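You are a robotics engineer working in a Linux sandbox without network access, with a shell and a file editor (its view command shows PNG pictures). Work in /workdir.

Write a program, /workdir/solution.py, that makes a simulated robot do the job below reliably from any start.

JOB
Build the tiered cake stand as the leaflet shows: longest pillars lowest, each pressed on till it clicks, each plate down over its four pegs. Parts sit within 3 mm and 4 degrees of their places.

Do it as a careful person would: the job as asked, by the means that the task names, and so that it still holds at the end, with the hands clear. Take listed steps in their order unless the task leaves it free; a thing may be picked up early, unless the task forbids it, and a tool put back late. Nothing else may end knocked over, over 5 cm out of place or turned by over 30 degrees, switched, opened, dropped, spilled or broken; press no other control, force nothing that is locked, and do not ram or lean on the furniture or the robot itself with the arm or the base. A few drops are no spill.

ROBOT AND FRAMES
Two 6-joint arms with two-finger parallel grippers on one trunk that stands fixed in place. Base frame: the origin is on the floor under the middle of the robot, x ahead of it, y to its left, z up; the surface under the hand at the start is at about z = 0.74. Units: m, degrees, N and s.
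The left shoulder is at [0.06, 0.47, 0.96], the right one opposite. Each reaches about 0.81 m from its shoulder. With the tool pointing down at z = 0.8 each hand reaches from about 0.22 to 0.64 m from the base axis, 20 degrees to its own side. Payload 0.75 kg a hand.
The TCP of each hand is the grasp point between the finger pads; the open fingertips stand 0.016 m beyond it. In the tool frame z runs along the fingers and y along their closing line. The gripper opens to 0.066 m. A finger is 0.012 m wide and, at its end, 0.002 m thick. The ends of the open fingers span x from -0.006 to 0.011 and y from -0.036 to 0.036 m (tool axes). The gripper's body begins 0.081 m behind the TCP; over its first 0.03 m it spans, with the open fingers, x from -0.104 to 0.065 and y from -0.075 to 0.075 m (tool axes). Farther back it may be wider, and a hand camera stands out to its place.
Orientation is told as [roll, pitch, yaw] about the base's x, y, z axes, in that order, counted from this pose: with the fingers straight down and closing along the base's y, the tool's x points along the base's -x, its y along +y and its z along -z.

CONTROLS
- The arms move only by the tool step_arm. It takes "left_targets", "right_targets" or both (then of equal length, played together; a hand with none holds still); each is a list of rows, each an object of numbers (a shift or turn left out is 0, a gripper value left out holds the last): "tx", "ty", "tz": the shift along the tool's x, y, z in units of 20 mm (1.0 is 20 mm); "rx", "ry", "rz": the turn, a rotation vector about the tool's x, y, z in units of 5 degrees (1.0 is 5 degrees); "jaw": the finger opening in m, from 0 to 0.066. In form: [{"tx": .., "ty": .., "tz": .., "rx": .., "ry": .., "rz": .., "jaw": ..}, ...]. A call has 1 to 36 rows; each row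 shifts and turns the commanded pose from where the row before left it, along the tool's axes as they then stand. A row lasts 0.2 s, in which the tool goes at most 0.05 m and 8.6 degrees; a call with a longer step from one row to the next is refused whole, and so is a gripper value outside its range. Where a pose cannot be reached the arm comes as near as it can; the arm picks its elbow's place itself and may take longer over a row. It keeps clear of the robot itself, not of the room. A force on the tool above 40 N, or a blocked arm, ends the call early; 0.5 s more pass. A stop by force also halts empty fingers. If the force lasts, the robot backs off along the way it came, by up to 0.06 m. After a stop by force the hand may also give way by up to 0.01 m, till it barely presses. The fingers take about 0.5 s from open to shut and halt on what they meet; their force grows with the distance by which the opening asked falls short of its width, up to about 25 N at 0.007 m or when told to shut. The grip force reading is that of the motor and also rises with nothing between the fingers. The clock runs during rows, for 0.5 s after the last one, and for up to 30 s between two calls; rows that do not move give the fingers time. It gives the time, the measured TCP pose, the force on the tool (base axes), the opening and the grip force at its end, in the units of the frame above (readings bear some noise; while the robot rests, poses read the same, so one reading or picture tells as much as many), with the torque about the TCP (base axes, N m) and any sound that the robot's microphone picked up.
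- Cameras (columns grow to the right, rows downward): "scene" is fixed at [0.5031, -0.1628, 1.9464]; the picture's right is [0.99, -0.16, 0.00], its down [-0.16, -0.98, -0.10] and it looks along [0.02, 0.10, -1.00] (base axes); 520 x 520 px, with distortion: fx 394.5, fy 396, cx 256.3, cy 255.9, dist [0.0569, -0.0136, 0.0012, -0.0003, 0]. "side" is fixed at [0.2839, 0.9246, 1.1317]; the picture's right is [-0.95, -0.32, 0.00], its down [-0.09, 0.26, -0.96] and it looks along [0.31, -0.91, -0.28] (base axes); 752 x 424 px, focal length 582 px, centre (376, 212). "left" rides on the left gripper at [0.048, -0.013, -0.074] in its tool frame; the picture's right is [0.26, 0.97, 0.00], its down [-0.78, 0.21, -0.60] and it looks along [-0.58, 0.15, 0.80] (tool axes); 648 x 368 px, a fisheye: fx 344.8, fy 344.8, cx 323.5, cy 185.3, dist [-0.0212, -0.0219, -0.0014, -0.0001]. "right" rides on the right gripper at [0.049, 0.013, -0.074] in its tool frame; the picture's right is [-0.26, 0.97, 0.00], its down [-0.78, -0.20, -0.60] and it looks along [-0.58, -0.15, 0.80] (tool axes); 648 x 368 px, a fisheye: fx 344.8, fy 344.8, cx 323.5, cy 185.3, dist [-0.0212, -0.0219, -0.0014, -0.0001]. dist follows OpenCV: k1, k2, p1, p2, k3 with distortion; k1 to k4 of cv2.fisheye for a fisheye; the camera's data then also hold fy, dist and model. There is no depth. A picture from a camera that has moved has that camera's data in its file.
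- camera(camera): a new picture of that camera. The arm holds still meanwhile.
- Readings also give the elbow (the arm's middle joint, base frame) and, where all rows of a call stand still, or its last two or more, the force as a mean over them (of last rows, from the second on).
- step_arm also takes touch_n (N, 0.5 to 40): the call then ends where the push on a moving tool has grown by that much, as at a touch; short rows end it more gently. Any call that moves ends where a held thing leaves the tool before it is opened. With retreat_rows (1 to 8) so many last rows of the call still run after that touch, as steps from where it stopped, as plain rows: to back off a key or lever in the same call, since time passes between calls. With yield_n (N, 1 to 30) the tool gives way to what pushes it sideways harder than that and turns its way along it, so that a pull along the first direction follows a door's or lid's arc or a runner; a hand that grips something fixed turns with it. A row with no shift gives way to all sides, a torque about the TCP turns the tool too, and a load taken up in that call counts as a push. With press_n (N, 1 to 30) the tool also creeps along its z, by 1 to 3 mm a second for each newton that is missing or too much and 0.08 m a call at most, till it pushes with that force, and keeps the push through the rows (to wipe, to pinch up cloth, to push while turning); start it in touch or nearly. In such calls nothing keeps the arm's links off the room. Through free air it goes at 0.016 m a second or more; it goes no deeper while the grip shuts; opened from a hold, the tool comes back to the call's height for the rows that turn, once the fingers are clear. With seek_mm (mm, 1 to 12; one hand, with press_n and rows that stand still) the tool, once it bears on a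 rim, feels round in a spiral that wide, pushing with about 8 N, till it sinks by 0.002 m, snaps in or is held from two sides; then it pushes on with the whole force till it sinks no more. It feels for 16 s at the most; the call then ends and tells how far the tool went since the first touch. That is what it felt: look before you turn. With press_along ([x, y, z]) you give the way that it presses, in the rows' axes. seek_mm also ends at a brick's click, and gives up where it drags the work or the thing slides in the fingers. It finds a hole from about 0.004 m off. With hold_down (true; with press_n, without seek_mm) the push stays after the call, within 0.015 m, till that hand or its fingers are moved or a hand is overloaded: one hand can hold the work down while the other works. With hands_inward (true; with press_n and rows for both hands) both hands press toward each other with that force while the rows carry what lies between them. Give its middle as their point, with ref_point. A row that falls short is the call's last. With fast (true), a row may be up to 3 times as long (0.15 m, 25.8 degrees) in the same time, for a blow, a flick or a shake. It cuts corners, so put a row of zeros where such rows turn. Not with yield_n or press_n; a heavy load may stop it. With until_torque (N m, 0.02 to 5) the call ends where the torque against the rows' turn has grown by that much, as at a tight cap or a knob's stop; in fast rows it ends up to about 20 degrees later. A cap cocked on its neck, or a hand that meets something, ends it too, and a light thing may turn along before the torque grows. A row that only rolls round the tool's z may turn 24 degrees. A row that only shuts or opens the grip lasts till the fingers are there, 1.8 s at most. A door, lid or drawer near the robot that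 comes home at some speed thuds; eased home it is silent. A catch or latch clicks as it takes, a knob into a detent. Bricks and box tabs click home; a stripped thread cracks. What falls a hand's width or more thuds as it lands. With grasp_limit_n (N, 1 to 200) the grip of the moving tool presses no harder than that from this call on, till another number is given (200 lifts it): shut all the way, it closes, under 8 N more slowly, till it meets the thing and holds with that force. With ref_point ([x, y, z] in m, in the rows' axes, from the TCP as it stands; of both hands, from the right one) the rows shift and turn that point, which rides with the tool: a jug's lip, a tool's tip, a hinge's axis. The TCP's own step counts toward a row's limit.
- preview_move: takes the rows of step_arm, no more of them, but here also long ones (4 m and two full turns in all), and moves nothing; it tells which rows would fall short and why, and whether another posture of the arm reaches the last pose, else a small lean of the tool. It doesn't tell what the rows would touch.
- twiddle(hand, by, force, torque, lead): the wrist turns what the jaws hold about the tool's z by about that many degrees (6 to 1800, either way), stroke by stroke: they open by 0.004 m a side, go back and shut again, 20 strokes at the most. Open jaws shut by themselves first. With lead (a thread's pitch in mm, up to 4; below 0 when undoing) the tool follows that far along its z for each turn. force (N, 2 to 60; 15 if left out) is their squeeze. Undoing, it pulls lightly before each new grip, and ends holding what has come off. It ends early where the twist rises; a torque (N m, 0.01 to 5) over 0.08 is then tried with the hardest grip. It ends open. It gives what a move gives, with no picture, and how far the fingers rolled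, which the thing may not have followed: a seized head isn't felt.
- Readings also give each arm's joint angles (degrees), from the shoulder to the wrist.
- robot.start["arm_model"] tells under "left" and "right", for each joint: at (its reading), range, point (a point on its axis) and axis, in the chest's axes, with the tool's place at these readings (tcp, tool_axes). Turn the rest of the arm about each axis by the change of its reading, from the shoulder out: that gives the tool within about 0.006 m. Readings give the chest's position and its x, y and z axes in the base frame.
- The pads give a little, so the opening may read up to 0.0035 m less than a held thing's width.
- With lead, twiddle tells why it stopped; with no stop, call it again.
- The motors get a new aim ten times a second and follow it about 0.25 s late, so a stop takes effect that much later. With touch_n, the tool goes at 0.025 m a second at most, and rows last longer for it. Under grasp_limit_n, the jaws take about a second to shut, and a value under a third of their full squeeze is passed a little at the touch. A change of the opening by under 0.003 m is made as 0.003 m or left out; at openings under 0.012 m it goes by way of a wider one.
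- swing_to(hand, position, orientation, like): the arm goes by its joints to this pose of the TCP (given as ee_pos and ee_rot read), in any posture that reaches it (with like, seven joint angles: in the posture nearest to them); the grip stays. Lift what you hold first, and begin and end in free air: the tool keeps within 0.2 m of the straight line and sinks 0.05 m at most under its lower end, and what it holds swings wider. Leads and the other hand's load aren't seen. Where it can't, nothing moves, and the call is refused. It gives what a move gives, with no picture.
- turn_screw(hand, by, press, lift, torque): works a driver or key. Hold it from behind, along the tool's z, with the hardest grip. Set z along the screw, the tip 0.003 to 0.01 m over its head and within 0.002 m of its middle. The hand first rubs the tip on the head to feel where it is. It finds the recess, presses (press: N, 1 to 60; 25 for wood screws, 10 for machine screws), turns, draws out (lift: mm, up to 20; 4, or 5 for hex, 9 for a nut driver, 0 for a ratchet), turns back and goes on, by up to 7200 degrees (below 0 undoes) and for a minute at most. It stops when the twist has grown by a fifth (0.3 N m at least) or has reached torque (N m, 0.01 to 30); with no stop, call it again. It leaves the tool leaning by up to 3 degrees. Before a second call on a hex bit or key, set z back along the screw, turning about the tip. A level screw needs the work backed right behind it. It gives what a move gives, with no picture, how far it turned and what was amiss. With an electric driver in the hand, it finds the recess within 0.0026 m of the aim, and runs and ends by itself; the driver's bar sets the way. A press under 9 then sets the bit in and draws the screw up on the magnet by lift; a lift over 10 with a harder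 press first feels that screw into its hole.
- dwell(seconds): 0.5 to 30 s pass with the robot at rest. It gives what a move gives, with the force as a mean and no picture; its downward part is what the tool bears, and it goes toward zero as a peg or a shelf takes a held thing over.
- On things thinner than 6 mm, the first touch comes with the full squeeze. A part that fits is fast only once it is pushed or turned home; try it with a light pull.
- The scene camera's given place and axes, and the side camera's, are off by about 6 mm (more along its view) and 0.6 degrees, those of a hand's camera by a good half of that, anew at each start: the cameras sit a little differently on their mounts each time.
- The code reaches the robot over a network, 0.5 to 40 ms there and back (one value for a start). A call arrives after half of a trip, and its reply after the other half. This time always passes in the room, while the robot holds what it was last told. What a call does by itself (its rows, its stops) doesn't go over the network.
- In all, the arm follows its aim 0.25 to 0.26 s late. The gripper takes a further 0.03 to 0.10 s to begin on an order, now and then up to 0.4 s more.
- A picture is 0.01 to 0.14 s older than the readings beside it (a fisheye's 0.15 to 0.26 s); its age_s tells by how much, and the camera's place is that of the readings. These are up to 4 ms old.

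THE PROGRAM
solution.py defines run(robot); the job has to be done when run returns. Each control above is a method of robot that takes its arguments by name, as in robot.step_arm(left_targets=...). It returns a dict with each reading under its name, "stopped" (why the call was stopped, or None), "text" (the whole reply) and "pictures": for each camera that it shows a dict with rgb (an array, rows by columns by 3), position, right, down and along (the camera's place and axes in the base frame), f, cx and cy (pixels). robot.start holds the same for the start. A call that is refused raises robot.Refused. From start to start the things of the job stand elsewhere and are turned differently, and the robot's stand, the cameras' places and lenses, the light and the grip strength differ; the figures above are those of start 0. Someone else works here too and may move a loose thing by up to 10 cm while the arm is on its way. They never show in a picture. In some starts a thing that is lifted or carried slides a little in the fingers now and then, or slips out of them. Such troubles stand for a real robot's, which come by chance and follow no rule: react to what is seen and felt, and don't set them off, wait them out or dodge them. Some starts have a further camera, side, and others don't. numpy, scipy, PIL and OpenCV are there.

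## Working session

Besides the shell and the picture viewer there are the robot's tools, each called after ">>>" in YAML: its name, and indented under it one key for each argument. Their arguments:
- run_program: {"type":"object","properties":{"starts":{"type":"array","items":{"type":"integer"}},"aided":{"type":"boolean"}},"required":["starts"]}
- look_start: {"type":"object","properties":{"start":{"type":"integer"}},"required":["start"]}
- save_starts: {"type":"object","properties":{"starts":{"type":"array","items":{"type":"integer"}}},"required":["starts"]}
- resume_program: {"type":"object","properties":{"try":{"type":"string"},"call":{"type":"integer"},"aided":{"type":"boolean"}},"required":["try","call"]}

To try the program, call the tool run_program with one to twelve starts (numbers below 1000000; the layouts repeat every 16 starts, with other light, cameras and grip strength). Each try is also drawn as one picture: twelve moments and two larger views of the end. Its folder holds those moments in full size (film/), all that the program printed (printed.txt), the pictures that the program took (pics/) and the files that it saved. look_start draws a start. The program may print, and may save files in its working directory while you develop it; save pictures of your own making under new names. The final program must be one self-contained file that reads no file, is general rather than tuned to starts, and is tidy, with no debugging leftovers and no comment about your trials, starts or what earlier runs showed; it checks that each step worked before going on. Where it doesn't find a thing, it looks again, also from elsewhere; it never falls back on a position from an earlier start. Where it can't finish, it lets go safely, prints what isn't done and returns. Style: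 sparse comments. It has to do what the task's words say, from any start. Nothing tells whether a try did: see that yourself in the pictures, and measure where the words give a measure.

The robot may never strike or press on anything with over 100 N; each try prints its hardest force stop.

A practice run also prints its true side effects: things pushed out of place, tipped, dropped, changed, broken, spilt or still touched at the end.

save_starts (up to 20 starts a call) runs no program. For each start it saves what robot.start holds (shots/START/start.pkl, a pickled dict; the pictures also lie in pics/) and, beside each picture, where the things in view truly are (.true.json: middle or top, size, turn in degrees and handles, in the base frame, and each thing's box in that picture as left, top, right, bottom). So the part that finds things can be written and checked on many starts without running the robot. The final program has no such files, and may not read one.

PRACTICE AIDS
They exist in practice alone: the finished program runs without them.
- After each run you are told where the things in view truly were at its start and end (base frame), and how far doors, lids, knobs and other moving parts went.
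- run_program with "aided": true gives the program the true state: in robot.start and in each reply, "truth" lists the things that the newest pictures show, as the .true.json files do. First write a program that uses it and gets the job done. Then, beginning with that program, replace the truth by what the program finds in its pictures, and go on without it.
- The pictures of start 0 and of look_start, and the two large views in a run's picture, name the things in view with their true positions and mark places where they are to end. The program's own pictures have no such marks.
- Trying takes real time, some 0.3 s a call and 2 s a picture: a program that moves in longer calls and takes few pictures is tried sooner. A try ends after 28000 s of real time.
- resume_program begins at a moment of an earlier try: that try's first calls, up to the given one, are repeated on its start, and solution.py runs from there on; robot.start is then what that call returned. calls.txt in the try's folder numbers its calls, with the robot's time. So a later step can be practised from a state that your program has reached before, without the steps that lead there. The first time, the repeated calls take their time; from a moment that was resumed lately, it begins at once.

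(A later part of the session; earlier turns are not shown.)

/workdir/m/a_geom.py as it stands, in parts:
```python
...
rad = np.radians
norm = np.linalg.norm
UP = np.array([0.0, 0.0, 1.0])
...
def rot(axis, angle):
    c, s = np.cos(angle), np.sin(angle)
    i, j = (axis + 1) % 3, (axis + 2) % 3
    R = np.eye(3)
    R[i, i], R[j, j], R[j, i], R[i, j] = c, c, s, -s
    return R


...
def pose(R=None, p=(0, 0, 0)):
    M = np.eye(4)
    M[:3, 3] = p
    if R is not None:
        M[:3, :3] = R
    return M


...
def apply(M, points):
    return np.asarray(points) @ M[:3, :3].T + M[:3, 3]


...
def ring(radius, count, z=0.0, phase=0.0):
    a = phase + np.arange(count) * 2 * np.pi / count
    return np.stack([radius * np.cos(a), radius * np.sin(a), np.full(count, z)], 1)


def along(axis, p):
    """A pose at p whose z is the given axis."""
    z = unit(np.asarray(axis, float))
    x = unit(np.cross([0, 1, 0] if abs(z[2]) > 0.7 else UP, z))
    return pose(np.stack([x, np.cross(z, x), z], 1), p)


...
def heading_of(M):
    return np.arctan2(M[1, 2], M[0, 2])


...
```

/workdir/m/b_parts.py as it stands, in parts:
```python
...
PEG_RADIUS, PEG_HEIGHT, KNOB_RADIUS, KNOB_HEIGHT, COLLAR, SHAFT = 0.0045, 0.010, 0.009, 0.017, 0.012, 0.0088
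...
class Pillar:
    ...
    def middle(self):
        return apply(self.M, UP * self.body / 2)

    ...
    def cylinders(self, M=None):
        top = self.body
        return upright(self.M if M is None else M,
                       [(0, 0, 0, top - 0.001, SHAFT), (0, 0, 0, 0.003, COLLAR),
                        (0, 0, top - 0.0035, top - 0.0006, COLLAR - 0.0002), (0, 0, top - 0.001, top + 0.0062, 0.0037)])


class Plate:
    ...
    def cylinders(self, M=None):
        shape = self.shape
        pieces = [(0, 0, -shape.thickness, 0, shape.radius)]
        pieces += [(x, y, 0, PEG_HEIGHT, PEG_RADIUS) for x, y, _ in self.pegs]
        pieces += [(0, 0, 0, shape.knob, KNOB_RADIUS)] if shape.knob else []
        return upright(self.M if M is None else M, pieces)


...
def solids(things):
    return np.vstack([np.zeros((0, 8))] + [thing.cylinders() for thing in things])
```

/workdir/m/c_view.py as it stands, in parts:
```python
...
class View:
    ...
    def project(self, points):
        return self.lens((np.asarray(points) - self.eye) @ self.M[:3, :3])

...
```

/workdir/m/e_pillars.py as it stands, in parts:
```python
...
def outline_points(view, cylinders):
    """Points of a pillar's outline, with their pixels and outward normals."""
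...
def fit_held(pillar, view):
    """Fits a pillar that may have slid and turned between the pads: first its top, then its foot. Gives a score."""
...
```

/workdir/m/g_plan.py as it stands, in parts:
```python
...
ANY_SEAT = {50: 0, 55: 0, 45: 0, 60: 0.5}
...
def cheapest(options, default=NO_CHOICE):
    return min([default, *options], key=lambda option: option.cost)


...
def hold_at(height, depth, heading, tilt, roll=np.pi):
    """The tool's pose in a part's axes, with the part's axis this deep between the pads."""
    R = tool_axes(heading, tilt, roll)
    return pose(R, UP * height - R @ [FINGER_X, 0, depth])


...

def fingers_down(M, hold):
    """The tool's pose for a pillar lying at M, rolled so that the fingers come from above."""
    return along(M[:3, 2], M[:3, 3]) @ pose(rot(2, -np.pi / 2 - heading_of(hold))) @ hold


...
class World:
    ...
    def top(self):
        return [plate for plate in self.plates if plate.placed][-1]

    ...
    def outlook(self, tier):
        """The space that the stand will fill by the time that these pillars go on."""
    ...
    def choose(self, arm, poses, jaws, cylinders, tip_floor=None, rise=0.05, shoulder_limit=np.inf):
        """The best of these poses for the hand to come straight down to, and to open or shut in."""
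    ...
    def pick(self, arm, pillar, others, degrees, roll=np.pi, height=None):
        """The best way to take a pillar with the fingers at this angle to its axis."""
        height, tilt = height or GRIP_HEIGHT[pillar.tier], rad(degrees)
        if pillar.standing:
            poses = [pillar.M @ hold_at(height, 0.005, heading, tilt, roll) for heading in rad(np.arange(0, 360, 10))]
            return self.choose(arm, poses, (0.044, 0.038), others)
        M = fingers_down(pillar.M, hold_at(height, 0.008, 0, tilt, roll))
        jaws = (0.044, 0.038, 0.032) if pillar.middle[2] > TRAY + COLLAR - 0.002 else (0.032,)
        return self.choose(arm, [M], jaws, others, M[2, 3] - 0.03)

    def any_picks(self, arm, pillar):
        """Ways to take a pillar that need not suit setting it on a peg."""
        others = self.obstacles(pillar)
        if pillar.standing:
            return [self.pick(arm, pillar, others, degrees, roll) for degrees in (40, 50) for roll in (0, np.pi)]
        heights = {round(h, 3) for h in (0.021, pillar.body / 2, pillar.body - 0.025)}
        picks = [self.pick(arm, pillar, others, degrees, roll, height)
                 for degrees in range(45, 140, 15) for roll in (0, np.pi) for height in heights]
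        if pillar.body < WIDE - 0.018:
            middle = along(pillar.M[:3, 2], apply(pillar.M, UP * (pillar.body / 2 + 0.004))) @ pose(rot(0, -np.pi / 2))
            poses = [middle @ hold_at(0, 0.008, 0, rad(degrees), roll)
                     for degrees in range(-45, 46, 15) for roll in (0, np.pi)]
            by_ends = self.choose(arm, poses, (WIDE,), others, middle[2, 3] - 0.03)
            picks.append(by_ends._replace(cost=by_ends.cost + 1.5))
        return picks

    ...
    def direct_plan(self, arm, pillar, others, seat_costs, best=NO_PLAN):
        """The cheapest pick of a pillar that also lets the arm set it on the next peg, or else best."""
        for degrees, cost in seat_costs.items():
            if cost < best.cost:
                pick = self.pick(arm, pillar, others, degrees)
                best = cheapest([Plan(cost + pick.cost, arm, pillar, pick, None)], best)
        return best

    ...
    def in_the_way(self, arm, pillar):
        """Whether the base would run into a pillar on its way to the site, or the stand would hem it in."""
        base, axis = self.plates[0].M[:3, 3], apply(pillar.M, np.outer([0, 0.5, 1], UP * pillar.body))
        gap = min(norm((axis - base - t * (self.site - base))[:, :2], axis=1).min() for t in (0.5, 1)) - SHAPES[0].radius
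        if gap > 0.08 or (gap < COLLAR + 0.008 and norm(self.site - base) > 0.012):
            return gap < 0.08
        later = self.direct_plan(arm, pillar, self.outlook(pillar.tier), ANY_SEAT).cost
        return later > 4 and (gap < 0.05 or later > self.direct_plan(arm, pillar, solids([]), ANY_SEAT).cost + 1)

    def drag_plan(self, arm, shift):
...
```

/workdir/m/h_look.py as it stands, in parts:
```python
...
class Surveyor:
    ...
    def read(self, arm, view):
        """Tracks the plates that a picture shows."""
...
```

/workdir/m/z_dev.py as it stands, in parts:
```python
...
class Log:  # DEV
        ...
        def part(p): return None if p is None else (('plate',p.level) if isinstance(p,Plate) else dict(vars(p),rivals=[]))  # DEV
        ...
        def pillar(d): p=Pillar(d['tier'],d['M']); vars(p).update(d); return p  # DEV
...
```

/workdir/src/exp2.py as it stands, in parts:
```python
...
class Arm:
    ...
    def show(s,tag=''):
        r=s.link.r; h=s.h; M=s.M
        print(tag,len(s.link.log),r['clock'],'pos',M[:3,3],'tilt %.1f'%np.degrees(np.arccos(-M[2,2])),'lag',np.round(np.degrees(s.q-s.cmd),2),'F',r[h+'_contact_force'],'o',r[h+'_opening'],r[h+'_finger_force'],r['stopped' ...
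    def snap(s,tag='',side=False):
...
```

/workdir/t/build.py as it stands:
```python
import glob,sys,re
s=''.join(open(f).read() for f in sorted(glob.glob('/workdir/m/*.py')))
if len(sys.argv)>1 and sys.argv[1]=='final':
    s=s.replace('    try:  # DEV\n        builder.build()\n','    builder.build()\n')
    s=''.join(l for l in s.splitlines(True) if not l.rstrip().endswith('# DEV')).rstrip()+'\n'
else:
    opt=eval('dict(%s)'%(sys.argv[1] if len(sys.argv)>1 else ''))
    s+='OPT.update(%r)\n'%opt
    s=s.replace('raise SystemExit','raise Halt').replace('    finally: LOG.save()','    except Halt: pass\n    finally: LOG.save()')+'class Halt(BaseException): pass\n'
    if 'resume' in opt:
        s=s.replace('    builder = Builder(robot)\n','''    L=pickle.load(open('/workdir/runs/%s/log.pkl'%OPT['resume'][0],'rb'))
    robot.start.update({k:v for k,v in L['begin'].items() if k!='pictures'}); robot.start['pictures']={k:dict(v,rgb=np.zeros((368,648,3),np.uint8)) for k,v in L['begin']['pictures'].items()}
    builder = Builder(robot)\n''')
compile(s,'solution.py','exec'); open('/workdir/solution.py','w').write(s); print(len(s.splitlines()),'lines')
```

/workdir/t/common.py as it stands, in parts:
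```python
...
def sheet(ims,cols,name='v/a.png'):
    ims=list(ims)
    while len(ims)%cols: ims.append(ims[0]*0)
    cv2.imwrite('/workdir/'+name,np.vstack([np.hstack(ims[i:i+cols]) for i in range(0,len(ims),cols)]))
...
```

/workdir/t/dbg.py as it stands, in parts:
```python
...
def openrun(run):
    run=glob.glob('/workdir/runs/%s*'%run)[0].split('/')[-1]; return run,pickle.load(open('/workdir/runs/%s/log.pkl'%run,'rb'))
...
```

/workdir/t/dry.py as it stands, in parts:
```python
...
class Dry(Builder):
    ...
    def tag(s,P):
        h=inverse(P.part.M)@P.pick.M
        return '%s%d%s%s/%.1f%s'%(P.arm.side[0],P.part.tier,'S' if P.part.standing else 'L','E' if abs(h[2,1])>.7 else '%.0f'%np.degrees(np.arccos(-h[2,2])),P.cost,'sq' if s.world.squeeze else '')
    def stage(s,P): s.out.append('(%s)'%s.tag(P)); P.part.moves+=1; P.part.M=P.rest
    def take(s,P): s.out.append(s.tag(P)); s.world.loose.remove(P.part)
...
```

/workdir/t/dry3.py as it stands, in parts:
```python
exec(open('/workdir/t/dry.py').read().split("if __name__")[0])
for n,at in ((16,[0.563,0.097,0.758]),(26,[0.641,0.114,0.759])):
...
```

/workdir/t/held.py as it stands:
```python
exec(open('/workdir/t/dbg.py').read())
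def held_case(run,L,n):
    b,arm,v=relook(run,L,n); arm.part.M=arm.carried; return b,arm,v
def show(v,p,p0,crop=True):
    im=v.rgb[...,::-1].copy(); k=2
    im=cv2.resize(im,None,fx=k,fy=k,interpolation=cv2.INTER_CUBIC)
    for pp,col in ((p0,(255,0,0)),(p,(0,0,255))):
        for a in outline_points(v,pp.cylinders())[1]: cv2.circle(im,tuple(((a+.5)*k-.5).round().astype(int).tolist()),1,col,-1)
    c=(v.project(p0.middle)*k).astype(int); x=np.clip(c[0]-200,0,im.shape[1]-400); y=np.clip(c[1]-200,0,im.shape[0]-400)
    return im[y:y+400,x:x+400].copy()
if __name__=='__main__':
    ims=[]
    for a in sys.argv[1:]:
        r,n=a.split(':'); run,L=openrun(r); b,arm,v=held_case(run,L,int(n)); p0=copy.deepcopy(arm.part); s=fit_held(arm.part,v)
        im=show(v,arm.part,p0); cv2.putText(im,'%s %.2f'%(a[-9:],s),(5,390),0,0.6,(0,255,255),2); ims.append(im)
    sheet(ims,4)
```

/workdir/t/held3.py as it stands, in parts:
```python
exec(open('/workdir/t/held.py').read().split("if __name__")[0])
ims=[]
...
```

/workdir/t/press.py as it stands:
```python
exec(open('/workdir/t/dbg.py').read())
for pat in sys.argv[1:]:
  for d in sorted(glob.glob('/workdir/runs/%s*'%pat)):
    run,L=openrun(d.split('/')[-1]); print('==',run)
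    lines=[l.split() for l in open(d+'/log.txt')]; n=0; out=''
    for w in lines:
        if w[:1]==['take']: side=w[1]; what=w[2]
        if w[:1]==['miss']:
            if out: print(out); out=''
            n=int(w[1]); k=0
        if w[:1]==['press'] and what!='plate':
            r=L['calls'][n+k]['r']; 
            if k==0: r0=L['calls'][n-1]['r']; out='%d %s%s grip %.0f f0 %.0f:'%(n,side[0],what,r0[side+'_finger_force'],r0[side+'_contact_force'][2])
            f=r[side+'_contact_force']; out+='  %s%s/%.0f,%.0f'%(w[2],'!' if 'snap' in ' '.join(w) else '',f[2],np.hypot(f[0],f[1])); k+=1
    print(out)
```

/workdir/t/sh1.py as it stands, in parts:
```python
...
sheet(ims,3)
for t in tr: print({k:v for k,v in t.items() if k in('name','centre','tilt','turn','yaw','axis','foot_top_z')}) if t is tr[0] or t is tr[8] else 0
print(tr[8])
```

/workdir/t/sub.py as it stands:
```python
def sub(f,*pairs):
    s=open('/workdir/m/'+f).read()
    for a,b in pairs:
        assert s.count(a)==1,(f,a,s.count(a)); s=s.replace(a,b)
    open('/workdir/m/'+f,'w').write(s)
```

```bash
cd /workdir && python3 - <<'E'
exec(open('t/sub.py').read())
sub('g_plan.py',('''def fingers_down(M, hold):
    """The tool's pose for a pillar lying at M, rolled so that the fingers come from above."""
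    return along(M[:3, 2], M[:3, 3]) @ pose(rot(2, -np.pi / 2 - heading_of(hold))) @ hold
''','''def fingers_down(M, hold, lean=0.0):
    """The tool's pose for a pillar lying at M, rolled about it so that the fingers come from above."""
    return along(M[:3, 2], M[:3, 3]) @ pose(rot(2, lean - np.pi / 2 - heading_of(hold))) @ hold
'''),
('''        return self.choose(arm, [M], jaws, others, M[2, 3] - 0.03)

    def any_picks''','''        best = self.choose(arm, [M], jaws, others, M[2, 3] - 0.03)
        for lean, extra in ((12, 1.5), (22, 4)):
            if best.cost > extra:
                poses = [fingers_down(pillar.M, hold_at(height, 0.009, 0, tilt, roll), rad(way * lean)) for way in (1, -1)]
                pick = self.choose(arm, poses, (0.03,), others, pillar.middle[2] - 0.017)
                best = cheapest([pick._replace(cost=pick.cost + extra)], best)
        return best

    def any_picks'''),
('for degrees in range(45, 140, 15) for roll','for degrees in range(45, 151, 15) for roll'),
('''        later = self.direct_plan(arm, pillar, self.outlook(pillar.tier), ANY_SEAT).cost
        return later > 4 and (gap < 0.05 or later > self.direct_plan(arm, pillar, solids([]), ANY_SEAT).cost + 1)
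''','''        return self.direct_plan(arm, pillar, self.outlook(pillar.tier), ANY_SEAT).cost > 4
'''))
s=open('t/dry.py').read().replace("""P.cost,'sq' if s.world.squeeze else '')
    def stage""","""P.cost,('sq' if s.world.squeeze else '')+('~' if not P.part.standing and abs(h[2,1])<.7 and abs(P.pick.M[2,1])>0.1 else ''))
    def stage"""); open('t/dry.py','w').write(s)
E
grep -n "def hold_at" -A5 m/g_plan.py
export OMP_NUM_THREADS=1; (python3 t/dry.py 16 17 18 19 20 21 22 23 > /tmp/d1 2>&1 &  python3 t/dry.py 24 25 26 27 28 29 30 31 > /tmp/d2 2>&1; wait); cat /tmp/d1 /tmp/d2
```

```text
45:def hold_at(height, depth, heading, tilt, roll=np.pi):
46-    """The tool's pose in a part's axes, with the part's axis this deep between the pads."""
47-    R = tool_axes(heading, tilt, roll)
48-    return pose(R, UP * height - R @ [FINGER_X, 0, depth])
49-
50-
0 16s(4) (l2L105/4.3~) drag46/0.8 r0S50/0.3 r0S50/0.1 (r0L90/2.5) r0L50/0.2 (r0L105/2.8) r0L55/0.6 rP20/0.4 | r1S50/0.1 r1S50/0.1 r1L50/1.3 r1L50/0.8 lP40/1.9 | l2L50/0.4 l2L50/1.1 l2L60/1.2 l2L70/1.2 lP45/1.0 |
1 19s(4) r0S50/0.2 r0L50/0.2 r0L50/0.3 (r0L60/2.7) r0L50/0.1 rP20/0.4 | r1S50/0.1 r1S50/0.1 (r1L60/1.5) r1L50/0.1 (r1L60/1.7) r1L50/0.2 lP35/1.0 | l2L50/0.3 l2S45/1.5 l2L70/1.2 l2L60/1.6 lP35/0.9 |
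2 5s(2) (r2L75/4.2) drag40/1.4 drag40/1.1 r0S50/0.6 r0L50/2.0 (r0L105/2.6) r0L50/0.4 TROUBLE no long pillar is to be found
3 17s(3) r0S50/0.5 r0S50/0.2 r0S50/0.1 r0L50/0.3 rP25/0.6 | r1S50/0.2 r1L60/1.1 (r1L75/1.5) r1L50/0.2 (r1L120/1.7) r1L50/0.1 lP20/0.4 | l2L50/0.3 l2L60/1.2 l2S45/0.7 (l2L75/1.6) l2L50/0.2 lP20/0.4 |
4 13s(2) r0S50/0.9 r0L50/0.2 r0L55/0.7 r0L60/2.5 rP25/0.6 | r1S50/0.2 r1L55/0.8 r1L50/0.9 (r1L120/1.5) r1L50/0.1 lP25/0.6 | l2L50/0.4 l2L50/0.4 l2S45/0.9 l2L50/3.1~ lP25/0.6 |
5 12s(2) (l2LE/3.5) r0S50/0.2 r0S50/0.1 r0L50/0.2 r0L50/0.1 rP20/0.4 | r1S50/0.1 r1L50/0.3 r1L50/0.4 r1L50/0.6 lP30/0.7 | l2L50/0.6 l2S45/1.0 l2L55/1.8 l2L55/1.3 lP30/0.7 |
6 18s(6) drag45/1.5 r0S50/0.7 r0L50/0.2 r0S50/0.3 (r0L105/2.7) r0L50/0.2 rP25/0.6 | r1S50/0.1 r1S50/0.1 r1S50/0.1 r1L50/0.2 lP40/1.7 | l2S45/1.4 l2L70/2.0 (l2L90/2.4) l2L55/0.9 (l2L90/2.1) l2L50/0.3 lP45/1.0 |
7 13s(3) drag30/1.0 drag30/0.9 r0S50/0.7 r0S50/0.2 r0L50/0.4 (r0L120/2.6) r0L50/0.2 rP25/0.6 | r1S50/0.2 r1L50/0.4 r1L50/0.4 r1L50/0.5 lP40/1.4 | l2S45/0.7 l2L50/0.9 l2L60/0.9 l2S45/0.7 lP35/0.8 |
8 12s(4) drag20/1.6 r0S50/0.2 r0S50/0.1 r0L50/0.2 r0L50/0.5 rP20/0.4 | r1S50/0.2 r1L50/0.2 r1L50/0.1 r1L50/0.2 lP40/1.6 | l2L50/0.4 l2S45/1.7 l2S45/1.0 (l2L105/3.1) l2L50/0.3 lP45/1.1 |
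9 3s(2) (l2L90/0.7) r0S50/0.3 r0S50/0.1 r0S50/0.1 TROUBLE no long pillar is to be found
10 15s(4) (l2L135/5.6~) drag47/1.6 r0S50/0.7 r0S50/0.2 r0L55/1.4 (r0L105/2.1) r0L50/0.2 rP25/0.7 | r1S50/0.2 r1L50/0.2 r1L50/0.7 r1L65/0.9 lP50/2.3 | l2L60/1.2 l2S45/2.2 (l2L90/3.3) l2L50/1.3 (l2L105/2.9) l2L50/0.3 lP50/1.4 |
11 15s(3) drag42/0.8 r0S50/0.6 r0S50/0.1 r0L55/2.7 (r0L105/2.2) r0L50/0.2 rP25/0.6 | r1S50/0.2 r1S50/0.1 r1L50/0.1 r1L50/0.2 lP25/0.7 | l2L50/0.3 l2S45/1.4 l2S45/0.8 l2S45/0.8 lP30/0.7 |
12 8s(1) drag21/0.6 r0S50/0.6 r0S50/0.1 r0L50/0.2 r0L50/0.2 rP25/0.6 | r1S50/0.2 r1L50/0.2 r1L50/0.7 (r1L60/1.6) r1L50/0.2 lP40/1.5 | l2L55/1.0 l2L65/1.6 l2L50/1.0 l2L65/1.4 lP40/0.9 |
13 17s(5) drag37/1.7 drag37/1.5 r0S50/0.7 r0S50/0.1 r0L50/0.3 (r0L75/2.3) r0L50/0.3 rP30/0.7 | r1S50/0.2 r1L60/0.8 r1L55/1.3 (r1L120/1.6) r1L50/0.2 lP50/2.7 | (l2S40/4.7) l2L60/1.5 l2S50/3.2 l2L55/4.6~ (l2L90/2.2) l2L50/0.3 lP50/1.9 |
14 14s(3) drag21/0.6 r0S50/0.6 r0S50/0.2 r0L50/0.7 (r0L75/2.7) r0L50/0.2 rP25/0.6 | r1S50/0.2 r1S50/0.1 r1S50/0.1 (r1L60/1.5) r1L50/0.1 lP20/0.4 | l2L50/0.4 l2L50/0.3 l2L50/0.3 l2L70/1.2 lP20/0.4 |
15 15s(3) r0S50/0.3 r0S50/0.1 r0L50/0.2 (r0L60/2.8) r0L50/0.1 rP20/0.4 | r1S50/0.1 r1S50/0.1 r1L50/0.2 r1L50/3.0~ lP40/1.6 | l2L50/0.4 l2L55/1.5 l2S45/1.5 l2S45/0.8 lP45/1.0 |
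```

```bash
cd /workdir && python3 - <<'E'
exec(open('t/sub.py').read())
sub('g_plan.py',('''                pick = self.choose(arm, poses, (0.03,), others, pillar.middle[2] - 0.017)
''','''                pick = self.choose(arm, poses, (0.03,), others, floor - 0.002)
'''),('''        for lean, extra in ((12, 1.5), (22, 4)):
''','''        floor = pillar.middle[2] - abs(pillar.M[2, 2]) * pillar.body / 2 - COLLAR
        for lean, extra in ((12, 1.5), (22, 4)):
'''))
E
python3 t/dry.py 16 26; python3 t/build.py "troubles=5"
```

```text
0 17s(5) (l2L105/4.0~) (l2L90/1.8) drag46/0.8 r0S50/0.3 r0S50/0.1 (r0L90/2.5) r0L50/0.2 (r0L105/2.8) r0L55/0.6 rP20/0.4 | r1S50/0.1 r1S50/0.1 r1L50/1.3 r1L50/0.8 lP40/1.9 | l2L50/0.4 l2L50/1.1 l2L50/1.0 l2L60/0.7 lP45/1.0 |
10 15s(4) (l2L135/5.3~) drag47/1.6 r0S50/0.7 r0S50/0.2 r0L55/1.4 (r0L105/2.1) r0L50/0.2 rP25/0.7 | r1S50/0.2 r1L50/0.2 r1L50/0.7 r1L65/0.9 lP50/2.3 | l2L60/1.2 l2S45/2.2 (l2L90/3.3) l2L50/1.3 (l2L105/2.9) l2L50/0.3 lP50/1.4 |
2184 lines
```

>>> run_program:
  starts: [49,42]
  aided: true

```text
start 49: the program ran to its end; ended at 1447 s after 787 calls; force stops 1, the hardest at 40 N; side effects: none; picture: runs/021_start49/film.png
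truly, at the start (base frame, m): cake stand base middle [0.472, -0.047, 0.754], turned -88.0 degrees; large cake plate middle [0.495, -0.325, 0.759], turned -90.0 degrees; medium cake plate middle [0.538, 0.324, 0.759], turned -89.0 degrees; small cake plate middle [0.375, 0.386, 0.77], turned -89.0 degrees; long pillar middle [0.353, -0.223, 0.76], turned -87.0 degrees; long pillar middle [0.386, -0.481, 0.752], turned 6.0 degrees; long pillar middle [0.33, -0.411, 0.76], turned 46.0 degrees; long pillar middle [0.364, -0.415, 0.789], turned -90.0 degrees; medium pillar middle [0.355, -0.337, 0.76], turned 121.0 degrees; medium pillar middle [0.308, -0.295, 0.782], turned -90.0 degrees; medium pillar middle [0.308, -0.355, 0.782], turned -90.0 degrees; medium pillar middle [0.31, -0.481, 0.752], turned -14.0 degrees; short pillar middle [0.407, 0.279, 0.775], turned -89.0 degrees; short pillar middle [0.416, 0.171, 0.757], turned -84.0 degrees; short pillar middle [0.356, 0.277, 0.76], turned -33.0 degrees; short pillar middle [0.306, 0.163, 0.752], turned -127.0 degrees
truly, at the end (base frame, m): cake stand base middle [0.472, -0.048, 0.754], turned -88.0 degrees; large cake plate middle [0.473, -0.048, 0.843], turned -133.0 degrees; medium cake plate middle [0.472, -0.047, 0.908], turned -89.0 degrees; small cake plate middle [0.472, -0.047, 0.97], turned 136.0 degrees; long pillar middle [0.525, -0.097, 0.799], turned -76.0 degrees; long pillar middle [0.423, -0.1, 0.799], turned -48.0 degrees; long pillar middle [0.42, 0.002, 0.799], turned -147.0 degrees; long pillar middle [0.521, 0.005, 0.799], turned 112.0 degrees; medium pillar middle [0.474, -0.102, 0.871], turned -124.0 degrees; medium pillar middle [0.527, -0.046, 0.871], turned 39.0 degrees; medium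 pillar middle [0.471, 0.006, 0.871], turned 113.0 degrees; medium pillar middle [0.419, -0.049, 0.871], turned -157.0 degrees; short pillar middle [0.447, -0.073, 0.929], turned -76.0 degrees; short pillar middle [0.497, -0.021, 0.929], turned 95.0 degrees; short pillar middle [0.498, -0.072, 0.929], turned -15.0 degrees; short pillar middle [0.446, -0.022, 0.929], turned -124.0 degrees
Trying again: the pillar does not lie in the hand as it should
Trying again: the pillar does not lie in the hand as it should
Trying again: the left arm cannot go there

start 42: the program ran to its end; ended at 1459 s after 745 calls; force stops 1, the hardest at 40 N; side effects: none; picture: runs/021_start42/film.png
truly, at the start (base frame, m): cake stand base middle [0.607, -0.067, 0.754], turned -92.0 degrees; large cake plate middle [0.695, -0.375, 0.759], turned -90.0 degrees; medium cake plate middle [0.714, 0.269, 0.759], turned -83.0 degrees; small cake plate middle [0.546, 0.316, 0.77], turned -83.0 degrees; long pillar middle [0.564, -0.285, 0.789], turned -90.0 degrees; long pillar middle [0.57, -0.527, 0.757], turned -31.0 degrees; long pillar middle [0.564, -0.405, 0.789], turned -90.0 degrees; long pillar middle [0.632, -0.545, 0.752], turned -58.0 degrees; medium pillar middle [0.508, -0.285, 0.782], turned -90.0 degrees; medium pillar middle [0.522, -0.352, 0.76], turned 75.0 degrees; medium pillar middle [0.516, -0.462, 0.76], turned 95.0 degrees; medium pillar middle [0.496, -0.578, 0.752], turned 57.0 degrees; short pillar middle [0.588, 0.212, 0.775], turned -83.0 degrees; short pillar middle [0.646, 0.112, 0.756], turned -28.0 degrees; short pillar middle [0.525, 0.171, 0.76], turned -109.0 degrees; short pillar middle [0.631, 0.355, 0.76], turned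 -117.0 degrees
truly, at the end (base frame, m): cake stand base middle [0.556, -0.041, 0.754], turned -89.0 degrees; large cake plate middle [0.556, -0.042, 0.843], turned -44.0 degrees; medium cake plate middle [0.556, -0.042, 0.908], turned -89.0 degrees; small cake plate middle [0.555, -0.042, 0.97], turned -44.0 degrees; long pillar middle [0.608, -0.091, 0.799], turned -121.0 degrees; long pillar middle [0.504, 0.009, 0.799], turned 179.0 degrees; long pillar middle [0.606, 0.01, 0.799], turned -113.0 degrees; long pillar middle [0.506, -0.093, 0.799], turned -175.0 degrees; medium pillar middle [0.61, -0.041, 0.871], turned 20.0 degrees; medium pillar middle [0.502, -0.043, 0.871], turned 75.0 degrees; medium pillar middle [0.555, 0.012, 0.871], turned 178.0 degrees; medium pillar middle [0.557, -0.096, 0.871], turned 41.0 degrees; short pillar middle [0.531, -0.068, 0.929], turned -133.0 degrees; short pillar middle [0.53, -0.017, 0.929], turned 97.0 degrees; short pillar middle [0.582, -0.067, 0.929], turned 172.0 degrees; short pillar middle [0.581, -0.016, 0.929], turned -156.0 degrees
Trying again: the pillar does not lie in the hand as it should
Trying again: the right arm was stopped: stopped in row 7 (right hand): the held thing left the tool; the commanded pose is now the measured one
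Trying again: the right arm was stopped: stopped in row 6 (right hand): the held thing left the tool; the commanded pose is now the measured one
Trying again: the pillar does not lie in the hand as it should
```

```bash
cd /workdir; python3 t/show.py 021; python3 t/press.py 021 | awk 'NF>8'
```

```text
== 021_start42

0/0s v F0 v v v v v v v v v v v v v found2S2L2L2L found1L0L1S1L0L0S1L0S shift[-0.05 0.025 0. ]
34/70s drag right [-0.025 0.012 0. ] cost 1.4 F0 v v
57/121s drag right [-0.023 0.006 -0. ] cost 1.6 v
72/148s r0 $0.9 a50 c0.81[-0.8,-0.2,0.8] h50.0 v h50.2 0.9 -0.1!
101/200s r0 $0.2 a50 c0.67[0.3,-0.2,0.6] h50.0 h50.0 1.8 1.6 1.3 -0.0 h56.3 7.2 h65.8 TROUBLE 147 the pillar does not lie in the hand as it should
147/263s v v v v v v v found0L1L1L1S1L0L0L shift[0. 0. 0.]
173/322s r0 $0.5 a50 v c0.74[-0.2,-0.5,0.,] h49.8 h49.6 1.4 1.3 0.6 -4.1!
206/386s r0 $1.9 a60 v c0.71[0.2,0.,0.2] h59.9 h60.1 0.3 -0.5!
226/430s r0 $2.1 a105 STAGE v c0.58[-0.2,0.1,0.2]
241/470s r0 $0.2 a50 v c0.78[-0.4,0.1,0.1] h50.4 h50.6 0.3 -0.7!
265/515s rplate $0.7 a25 HT HT -2.4 -2.4 v lies [-0.2 -2. -1.5 0.2] 0.7
294/558s r1 $0.2 a50 c0.80[-0.6,0.3,0.6] h50.1 v h49.9 0.9 -2.8!
322/606s r1 $0.2 a50 v c0.67[-0.4,-0.3,0.2] TROUBLE 331 the right arm was stopped: stopped in row 7 (right hand): the held thing left the tool; the comman
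331/624s v v v v v found1L1L1L shift[0. 0. 0.]
347/658s r1 $0.2 a50 v c0.68[-0.2,0.4,-0.1] h50.0 h50.5 1.0 0.8 0.6 -0.0 -10.4!
376/714s r1 $0.8 a50 v c0.74[-0.1,-0.5,-0.4] h50.1 h50.1 -1.4!
404/764s r1 $0.8 a60 v c0.71[-0.2,-0.9,0.,] TROUBLE 412 the right arm was stopped: stopped in row 6 (right hand): the held thing left the tool; the comman
412/783s v v v v found1L shift[0. 0. 0.]
426/810s r1 $0.9 a55 v c0.60[0.3,-0.1,-0.2] h54.2 h54.5 0.3 -0.4!
452/855s v lplate $2.1 a45 v HT HT -1.7 -1.7 v lies [-1.8 -2.3 -2.5 -2. ] 0.6 v lies [-1.7 -2.2 -2.4 -1.9] 0.5
490/932s l2 $2.9 a90 STAGE v c0.59[1.4,1.9,-0.2]
505/975s l2 $1.0 a55 v c0.67[1.2,-2.4,0.2] h55.0 TROUBLE 515 the pillar does not lie in the hand as it should
515/1004s v F3 v v v F3 v found2S2L2L2L shift[0. 0. 0.]
540/1056s l2 $1.0 a55 v c0.66[-0.1,-0.2,0.1] h55.0 v h56.8 0.1 0.2 -0.7!
569/1111s l2 $2.0 a45 c0.79[0.2,0.2,0.5] h44.7 h45.0 1.5 1.3 0.3!
601/1163s l2 $3.8 a105 STAGE v c0.76[0.7,0.8,0.1]
619/1206s l2 $1.1 a50 v c0.66[-0.2,-2.,0.2] h49.0 h49.2 0.3 -0.5!
646/1257s l2 $15.6 a135 STAGE v c0.66[0.9,-0.5,-0.1]
668/1303s l2 $4.3 a90 STAGE v c0.63[0.3,-2.9,0.2]
683/1339s l2 $0.3 a50 v c0.73[1.,-1.4,0.1] h51.4 h51.9 0.1 -0.7!
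710/1387s v lplate $1.2 a50 v HN HN -0.2 -0.4 v lies [-1.4 -1.8 -0.9 -0.5] 0.8
== 021_start49

0/0s Fo v F0 v v F0 v v v v v v v v v F3 v v found2L2S2L2L found0S1S0L1L0L0L1S0L missing [-1, 1, 0]shift[0. 0. 0.]
34/77s r0 $0.2 a50 c0.76[0.6,0.1,0.3] h49.9 v h50.1 1.0 -0.2!
63/141s r0 $0.2 a50 v c0.67[0.4,-0.8,-0.4] h49.0 h49.0 -1.4 -2.5!
92/195s r0 $0.3 a50 v c0.67[-4.9,-5.6,0.,] h49.5 v h49.5 0.5 -0.7!
116/245s r0 $2.7 a105 STAGE v c0.60[1.1,0.5,-0.1]
131/285s r0 $0.2 a50 v c0.68[2.1,-5.4,-0.1] h48.4 h49.9 9.6 h49.9 TROUBLE 157 the pillar does not lie in the hand as it should
157/330s v v v v v v found0L1S1L1S1L shift[0. 0. 0.]
181/388s r0 $1.3 a55 v c0.69[-0.1,0.2,0.2] h54.5 h54.8 -0.3!
207/458s rplate $0.4 a20 HT HT -0.9 -1.0 v lies [ 2.8 0.1 -2.1 0.7] 0.8 v lies [ 0.7 0. -0.5 0.2] 1.0
239/506s r1 $0.1 a50 c0.78[-1.,0.5,0.6] h50.4 h50.2 9.3 h52.5 9.5 h53.7 9.4 h56.2 6.2 h67.7 TROUBLE 296 the pillar does not lie in the hand as it should
296/581s v v v v v found1S1L1L1L shift[0. 0. 0.]
317/631s r1 $0.1 a50 v c0.69[-0.3,0.6,0.1] h48.7 F1 h48.5 6.5 h54.3 10.1 h55.2 9.0 h55.2 9.6 h55.2 9.6 h55.2 9.2 h56.0 2.0 1.6 -0.9 -2.4 -4.0 F1 h55.5 9.4 h55.7 9.5 h54.8 8.5 h58.7 9.1 h59.5 9.1 h59.2 -0.9!
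467/820s r1 $0.2 a50 c0.76[-0.6,1.3,0.6] h49.4 h49.4 1.2 0.2!
498/867s r1 $1.5 a60 STAGE v c0.68[-0.,0.8,0.2]
513/906s r1 $0.1 a50 v c0.60[0.6,0.1,-0.,] h50.2 h50.2 -1.5!
539/954s r1 $1.7 a60 STAGE v c0.77[0.2,0.2,0.1]
554/989s r1 $0.2 a50 v c0.72[-0.,-0.2,-0.2] h51.0 h51.0 -0.9!
578/1034s lplate $1.0 a35 HT HT 7.1 0.9 v lies [ 0.5 -0.6 -0.6 0.6] 0.9
607/1089s l2 $0.3 a50 v c0.64[-1.5,-1.7,0.1] h49.4 v h49.9 1.0!
637/1139s l2 $1.6 a45 c0.30[-0.9,0.9,-0.,] v c0.75[-1.4,-0.3,-0.1] h44.7 h44.7 -0.7!
666/1193s l2 $1.4 a70 v c0.54[-2.5,-0.9,-0.1] h72.3 h73.3 -0.4!
689/1235s l2 $1.7 a75 STAGE v c0.62[-2.1,-0.5,-0.1]
704/1271s l2 $0.3 a50 v c0.65[3.4,0.1,-0.2] h50.7 h52.0 -0.7!
725/1316s lplate $0.9 a35 F3 v HT TROUBLE 740 the left arm cannot go there
740/1348s v v v found shift[0. 0. 0.]
756/1385s lplate $0.9 a35 HF HT -0.4 0.2 v lies [-0.7 0. -0.9 -1.6] 1.0
124 r0 grip 26 f0 12:  1.8/16,7  1.6/22,5  1.3/24,7  -0.0/28,13
199 r0 grip 26 f0 12:  1.4/19,10  1.3/24,7  0.6/26,9  -4.1!/26,3
368 r1 grip 26 f0 10:  1.0/16,7  0.8/20,5  0.6/24,8  -0.0/28,14  -10.4!/28,9
563 l2 grip 26 f0 4:  0.1/12,11  0.2/15,8  -0.7!/16,10
595 l2 grip 26 f0 4:  1.5/12,14  1.3/16,10  0.3!/17,3
393 r1 grip 31 f0 15:  2.0/21,1  1.6/26,7  -0.9/28,8  -2.4/33,11  -4.0/37,13
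```

```bash
cd /workdir && sed -n '/^STEP 207/,/^STEP 296/p' runs/021_start49/log.txt | cut -c1-170 | grep -v " view" | awk '!/miss/ || c++%1==0' | head -90
```

```text
STEP 207 clock 457.8 cpu 37
  track 209 True (0, (37), 38, (0), 0, (2.1)) doubt 0.3 slack [-0.  -0.1  0.1]
take right plate cost 0.4 [ 0.495 -0.329  0.751] angle 20 0.044 
  track 211 True (1, (54), 54, (6), 6, (2.0)) doubt 0.2 slack [0.4 0.1 0. ]
    miss 213 [-0.4  0.6  0.9] 0.2
    miss 213 [-0.4  0.6  0.9] 0.2
    miss 214 [ 0.7 -0.3  0.6] 0.3
    miss 214 [ 0.7 -0.3  0.6] 0.3
    miss 215 [ 0.3 -0.5  0.3] 0.2
    miss 215 [ 0.3 -0.5  0.3] 0.2
  closed 0.0189
  hang 218 True (1, (32), 32, (2), 2, (0.4)) [-0.3  0.3  0.9] [-0.1  0.2 -0.5]
  hang 221 True (1, (30), 30, (1), 2, (0.2)) [ 0.2  0.6 -0.2] [-0.2  0.   0.5]
    miss 228 [-0.2  0.   9.3] 0.4
    miss 229 [1.  1.  4.4] 0.5
    miss 230 [ 1.2  1.1 -0.2] 0.5
   press h -0.9  0.0189
   press h -1.0  0.0189
  track 237 True (1, (57), 60, (7), 7, (2.5)) doubt 0.4 slack [-0.  -0.1 -0. ]
  plate lies [0.4 0.7 0.4] [ 2.8  0.1 -2.1  0.7] 0.8
  track 239 True (1, (70), 70, (8), 8, (19.7)) doubt 0.3 slack [-0.2 -0.1 -0. ]
  track 239 True (0, (36), 36, (0), 0, (0.6)) doubt 0.6 slack [-0.2 -0.1 -0. ]
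  track 239 True (2, (33), 33, (1), 1, (1.7)) doubt 1.5 slack [-0.2 -0.1  0. ]
  plate lies [0.4 0.9 0.1] [ 0.7  0.  -0.5  0.2] 1.0
STEP 239 clock 506.3 cpu 40
take right 1 cost 0.1 [ 0.308 -0.297  0.748] angle 50 0.044 
  confirm 241 share 0.78 [-1.   0.5  0.6]
    miss 243 [ 0.1 -0.7 -1.9] 0.3
    miss 243 [ 0.1 -0.7 -1.9] 0.3
    miss 244 [2.6 4.3 1. ] 0.6
    miss 246 [-0.1 -0.  -0. ] 0.3
    miss 247 [1.3 1.2 0.1] 0.4
    miss 248 [-0.5 -0.3 -1. ] 0.1
  closed 0.0168
  track 252 True (1, (25), 28, (1), 1, (5.6)) doubt 1.1 slack [-0.2 -0.2 -0.2]
  held 252 share 0.39 angle 50.4 [array([-0.9, -0.2]), (0.62)] foot [-0.7  0.4  1.7]
  track 254 True (1, (36), 42, (1), 2, (2.0)) doubt 0.8 slack [-0.2 -0.2 -0.2]
  held 254 share 0.37 angle 50.2 [array([-0.9,  0.2]), (0.56)] foot [ 0.1  0.1 -0.4]
    miss 260 [-0.4 -0.2 11.7] 0.1
    miss 261 [0.8 0.9 9.8] 0.5
    miss 262 [1.7 1.8 9.4] 1.2
    miss 262 [1.7 1.8 9.4] 1.2
   press h 9.3  0.0168
  track 267 True (1, (38), 41, (1), 2, (1.4)) doubt 0.8 slack [-0.2 -0.1 -0.1]
  held 267 share 0.39 angle 52.5 [array([-2.1, -2.2]), (0.56)] foot [-0.4 -0.3 -0.9]
    miss 271 [-0.  0. 13.] 0.4
    miss 272 [-0.3  1.3  9.9] 0.8
    miss 273 [0.9 2.4 9.7] 1.4
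    miss 273 [0.9 2.4 9.7] 1.4
   press h 9.5  0.0168
  track 278 True (1, (25), 30, (1), 2, (0.5)) doubt 0.9 slack [-0.1  0.1 -0. ]
  held 278 share 0.37 angle 53.7 [array([-2.1, -1.2]), (0.6)] foot [-0.4  0.6 -0.9]
    miss 280 [ 0.1 -0.3 12.5] 0.1
    miss 281 [ 0.3 -0.1 10.3] 0.4
    miss 282 [ 0.8  0.6 10.3] 0.9
    miss 282 [ 0.8  0.6 10.3] 0.9
   press h 9.4  0.0168
  track 287 True (1, (24), 28, (1), 2, (0.6)) doubt 0.9 slack [-0. -0. -0.]
  held 287 share 0.33 angle 56.2 [array([-2.7, -2.5]), (0.55)] foot [-1.3 -0.3  0.6]
    miss 288 [ 0.  -0.2 14.7] 0.3
    miss 289 [0.9 0.6 8.6] 0.7
    miss 290 [1.2 1.5 8.1] 1.3
    miss 291 [1.5 4.2 7.2] 2.1
   press h 6.2  0.0165
  track 296 True (1, (21), 27, (1), 2, (1.4)) doubt 0.9 slack [-0.   0.2 -0.1]
  held 296 share 0.36 angle 67.7 [array([ -1.2, -11.5]), (0.64)] foot [-1.3  0.6 -6.3]
TROUBLE 296 the pillar does not lie in the hand as it should
STEP 296 clock 581.0 cpu 43
```

```bash
cd /workdir && cat > t/seat.py <<'E'
exec(open('/workdir/t/held.py').read().split("if __name__")[0])
ims=[]
for a in sys.argv[1:]:
    r,n=a.split(':'); n=int(n); run,L=openrun(r); b,arm,v=held_case(run,L,n); s=fit_held(arm.part,v); top=b.world.top; p=arm.part
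    k=2; im=cv2.resize(v.rgb[...,::-1].copy(),None,fx=k,fy=k,interpolation=cv2.INTER_CUBIC)
    dot=lambda P,col:[cv2.circle(im,tuple(np.clip((x+.5)*k-.5,-99,9999).round().astype(int).tolist()),1,col,-1) for x in P]
    dot(outline_points(v,p.cylinders())[1],(0,0,255)); dot(v.project(apply(top.M,ring(top.shape.white,200))),(0,160,0))
    for g in top.pegs: dot(v.project(apply(top.M,g+np.vstack([ring(PEG_RADIUS,16),ring(0.0025,8,0.01)]))),(255,0,0))
    for g in top.holes: dot(v.project(apply(top.M,g+ring(0.005,16))),(255,0,0))
    T=L['calls'][n-1]['r'].get('truth',[]); tp=[t for t in T if ('base','large','medium cake')[top.level] in t['name']]; c=apply(p.M,UP*(p.body+0.008)/2)
    tq=min((t for t in T if 'pillar' in t['name']),key=lambda t:norm(c-t['centre']))
    print(a,'plate',top.M[:3,3],'%.1f'%np.degrees(np.arctan2(top.M[1,0],top.M[0,0])),[(t['centre'],t['yaw']) for t in tp],'pillar',c,'tilt %.1f'%np.degrees(np.arccos(p.M[2,2])),tq['centre'],tq['tilt'],tq['yaw'],tq['foot_top_z'])
    cv2.putText(im,a,(5,730),0,0.8,(0,255,255),2); ims.append(im[:,200:1100])
sheet(ims,2)
E
python3 t/seat.py 021_start49:252 021_start49:254 021_start49:267 021_start49:278
```

```text
021_start49:252 plate [ 0.475 -0.05   0.836] -42.8 [([0.472, -0.047, 0.843], -133.0)] pillar [ 0.529 -0.05   0.91 ] tilt 0.3 [0.528, -0.045, 0.911] 1 85.0 [0.877, 0.946]
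021_start49:254 plate [ 0.475 -0.05   0.836] -42.6 [([0.472, -0.047, 0.843], -133.0)] pillar [ 0.526 -0.049  0.889] tilt 0.2 [0.524, -0.044, 0.89] 1 86.0 [0.856, 0.925]
021_start49:267 plate [ 0.476 -0.049  0.836] -42.5 [([0.472, -0.047, 0.843], -133.0)] pillar [ 0.529 -0.047  0.889] tilt 2.8 [0.527, -0.042, 0.89] 3 86.0 [0.855, 0.924]
021_start49:278 plate [ 0.476 -0.05   0.836] -42.4 [([0.472, -0.047, 0.843], -133.0)] pillar [ 0.534 -0.048  0.893] tilt 1.2 [0.532, -0.043, 0.894] 2 86.0 [0.859, 0.928]
```

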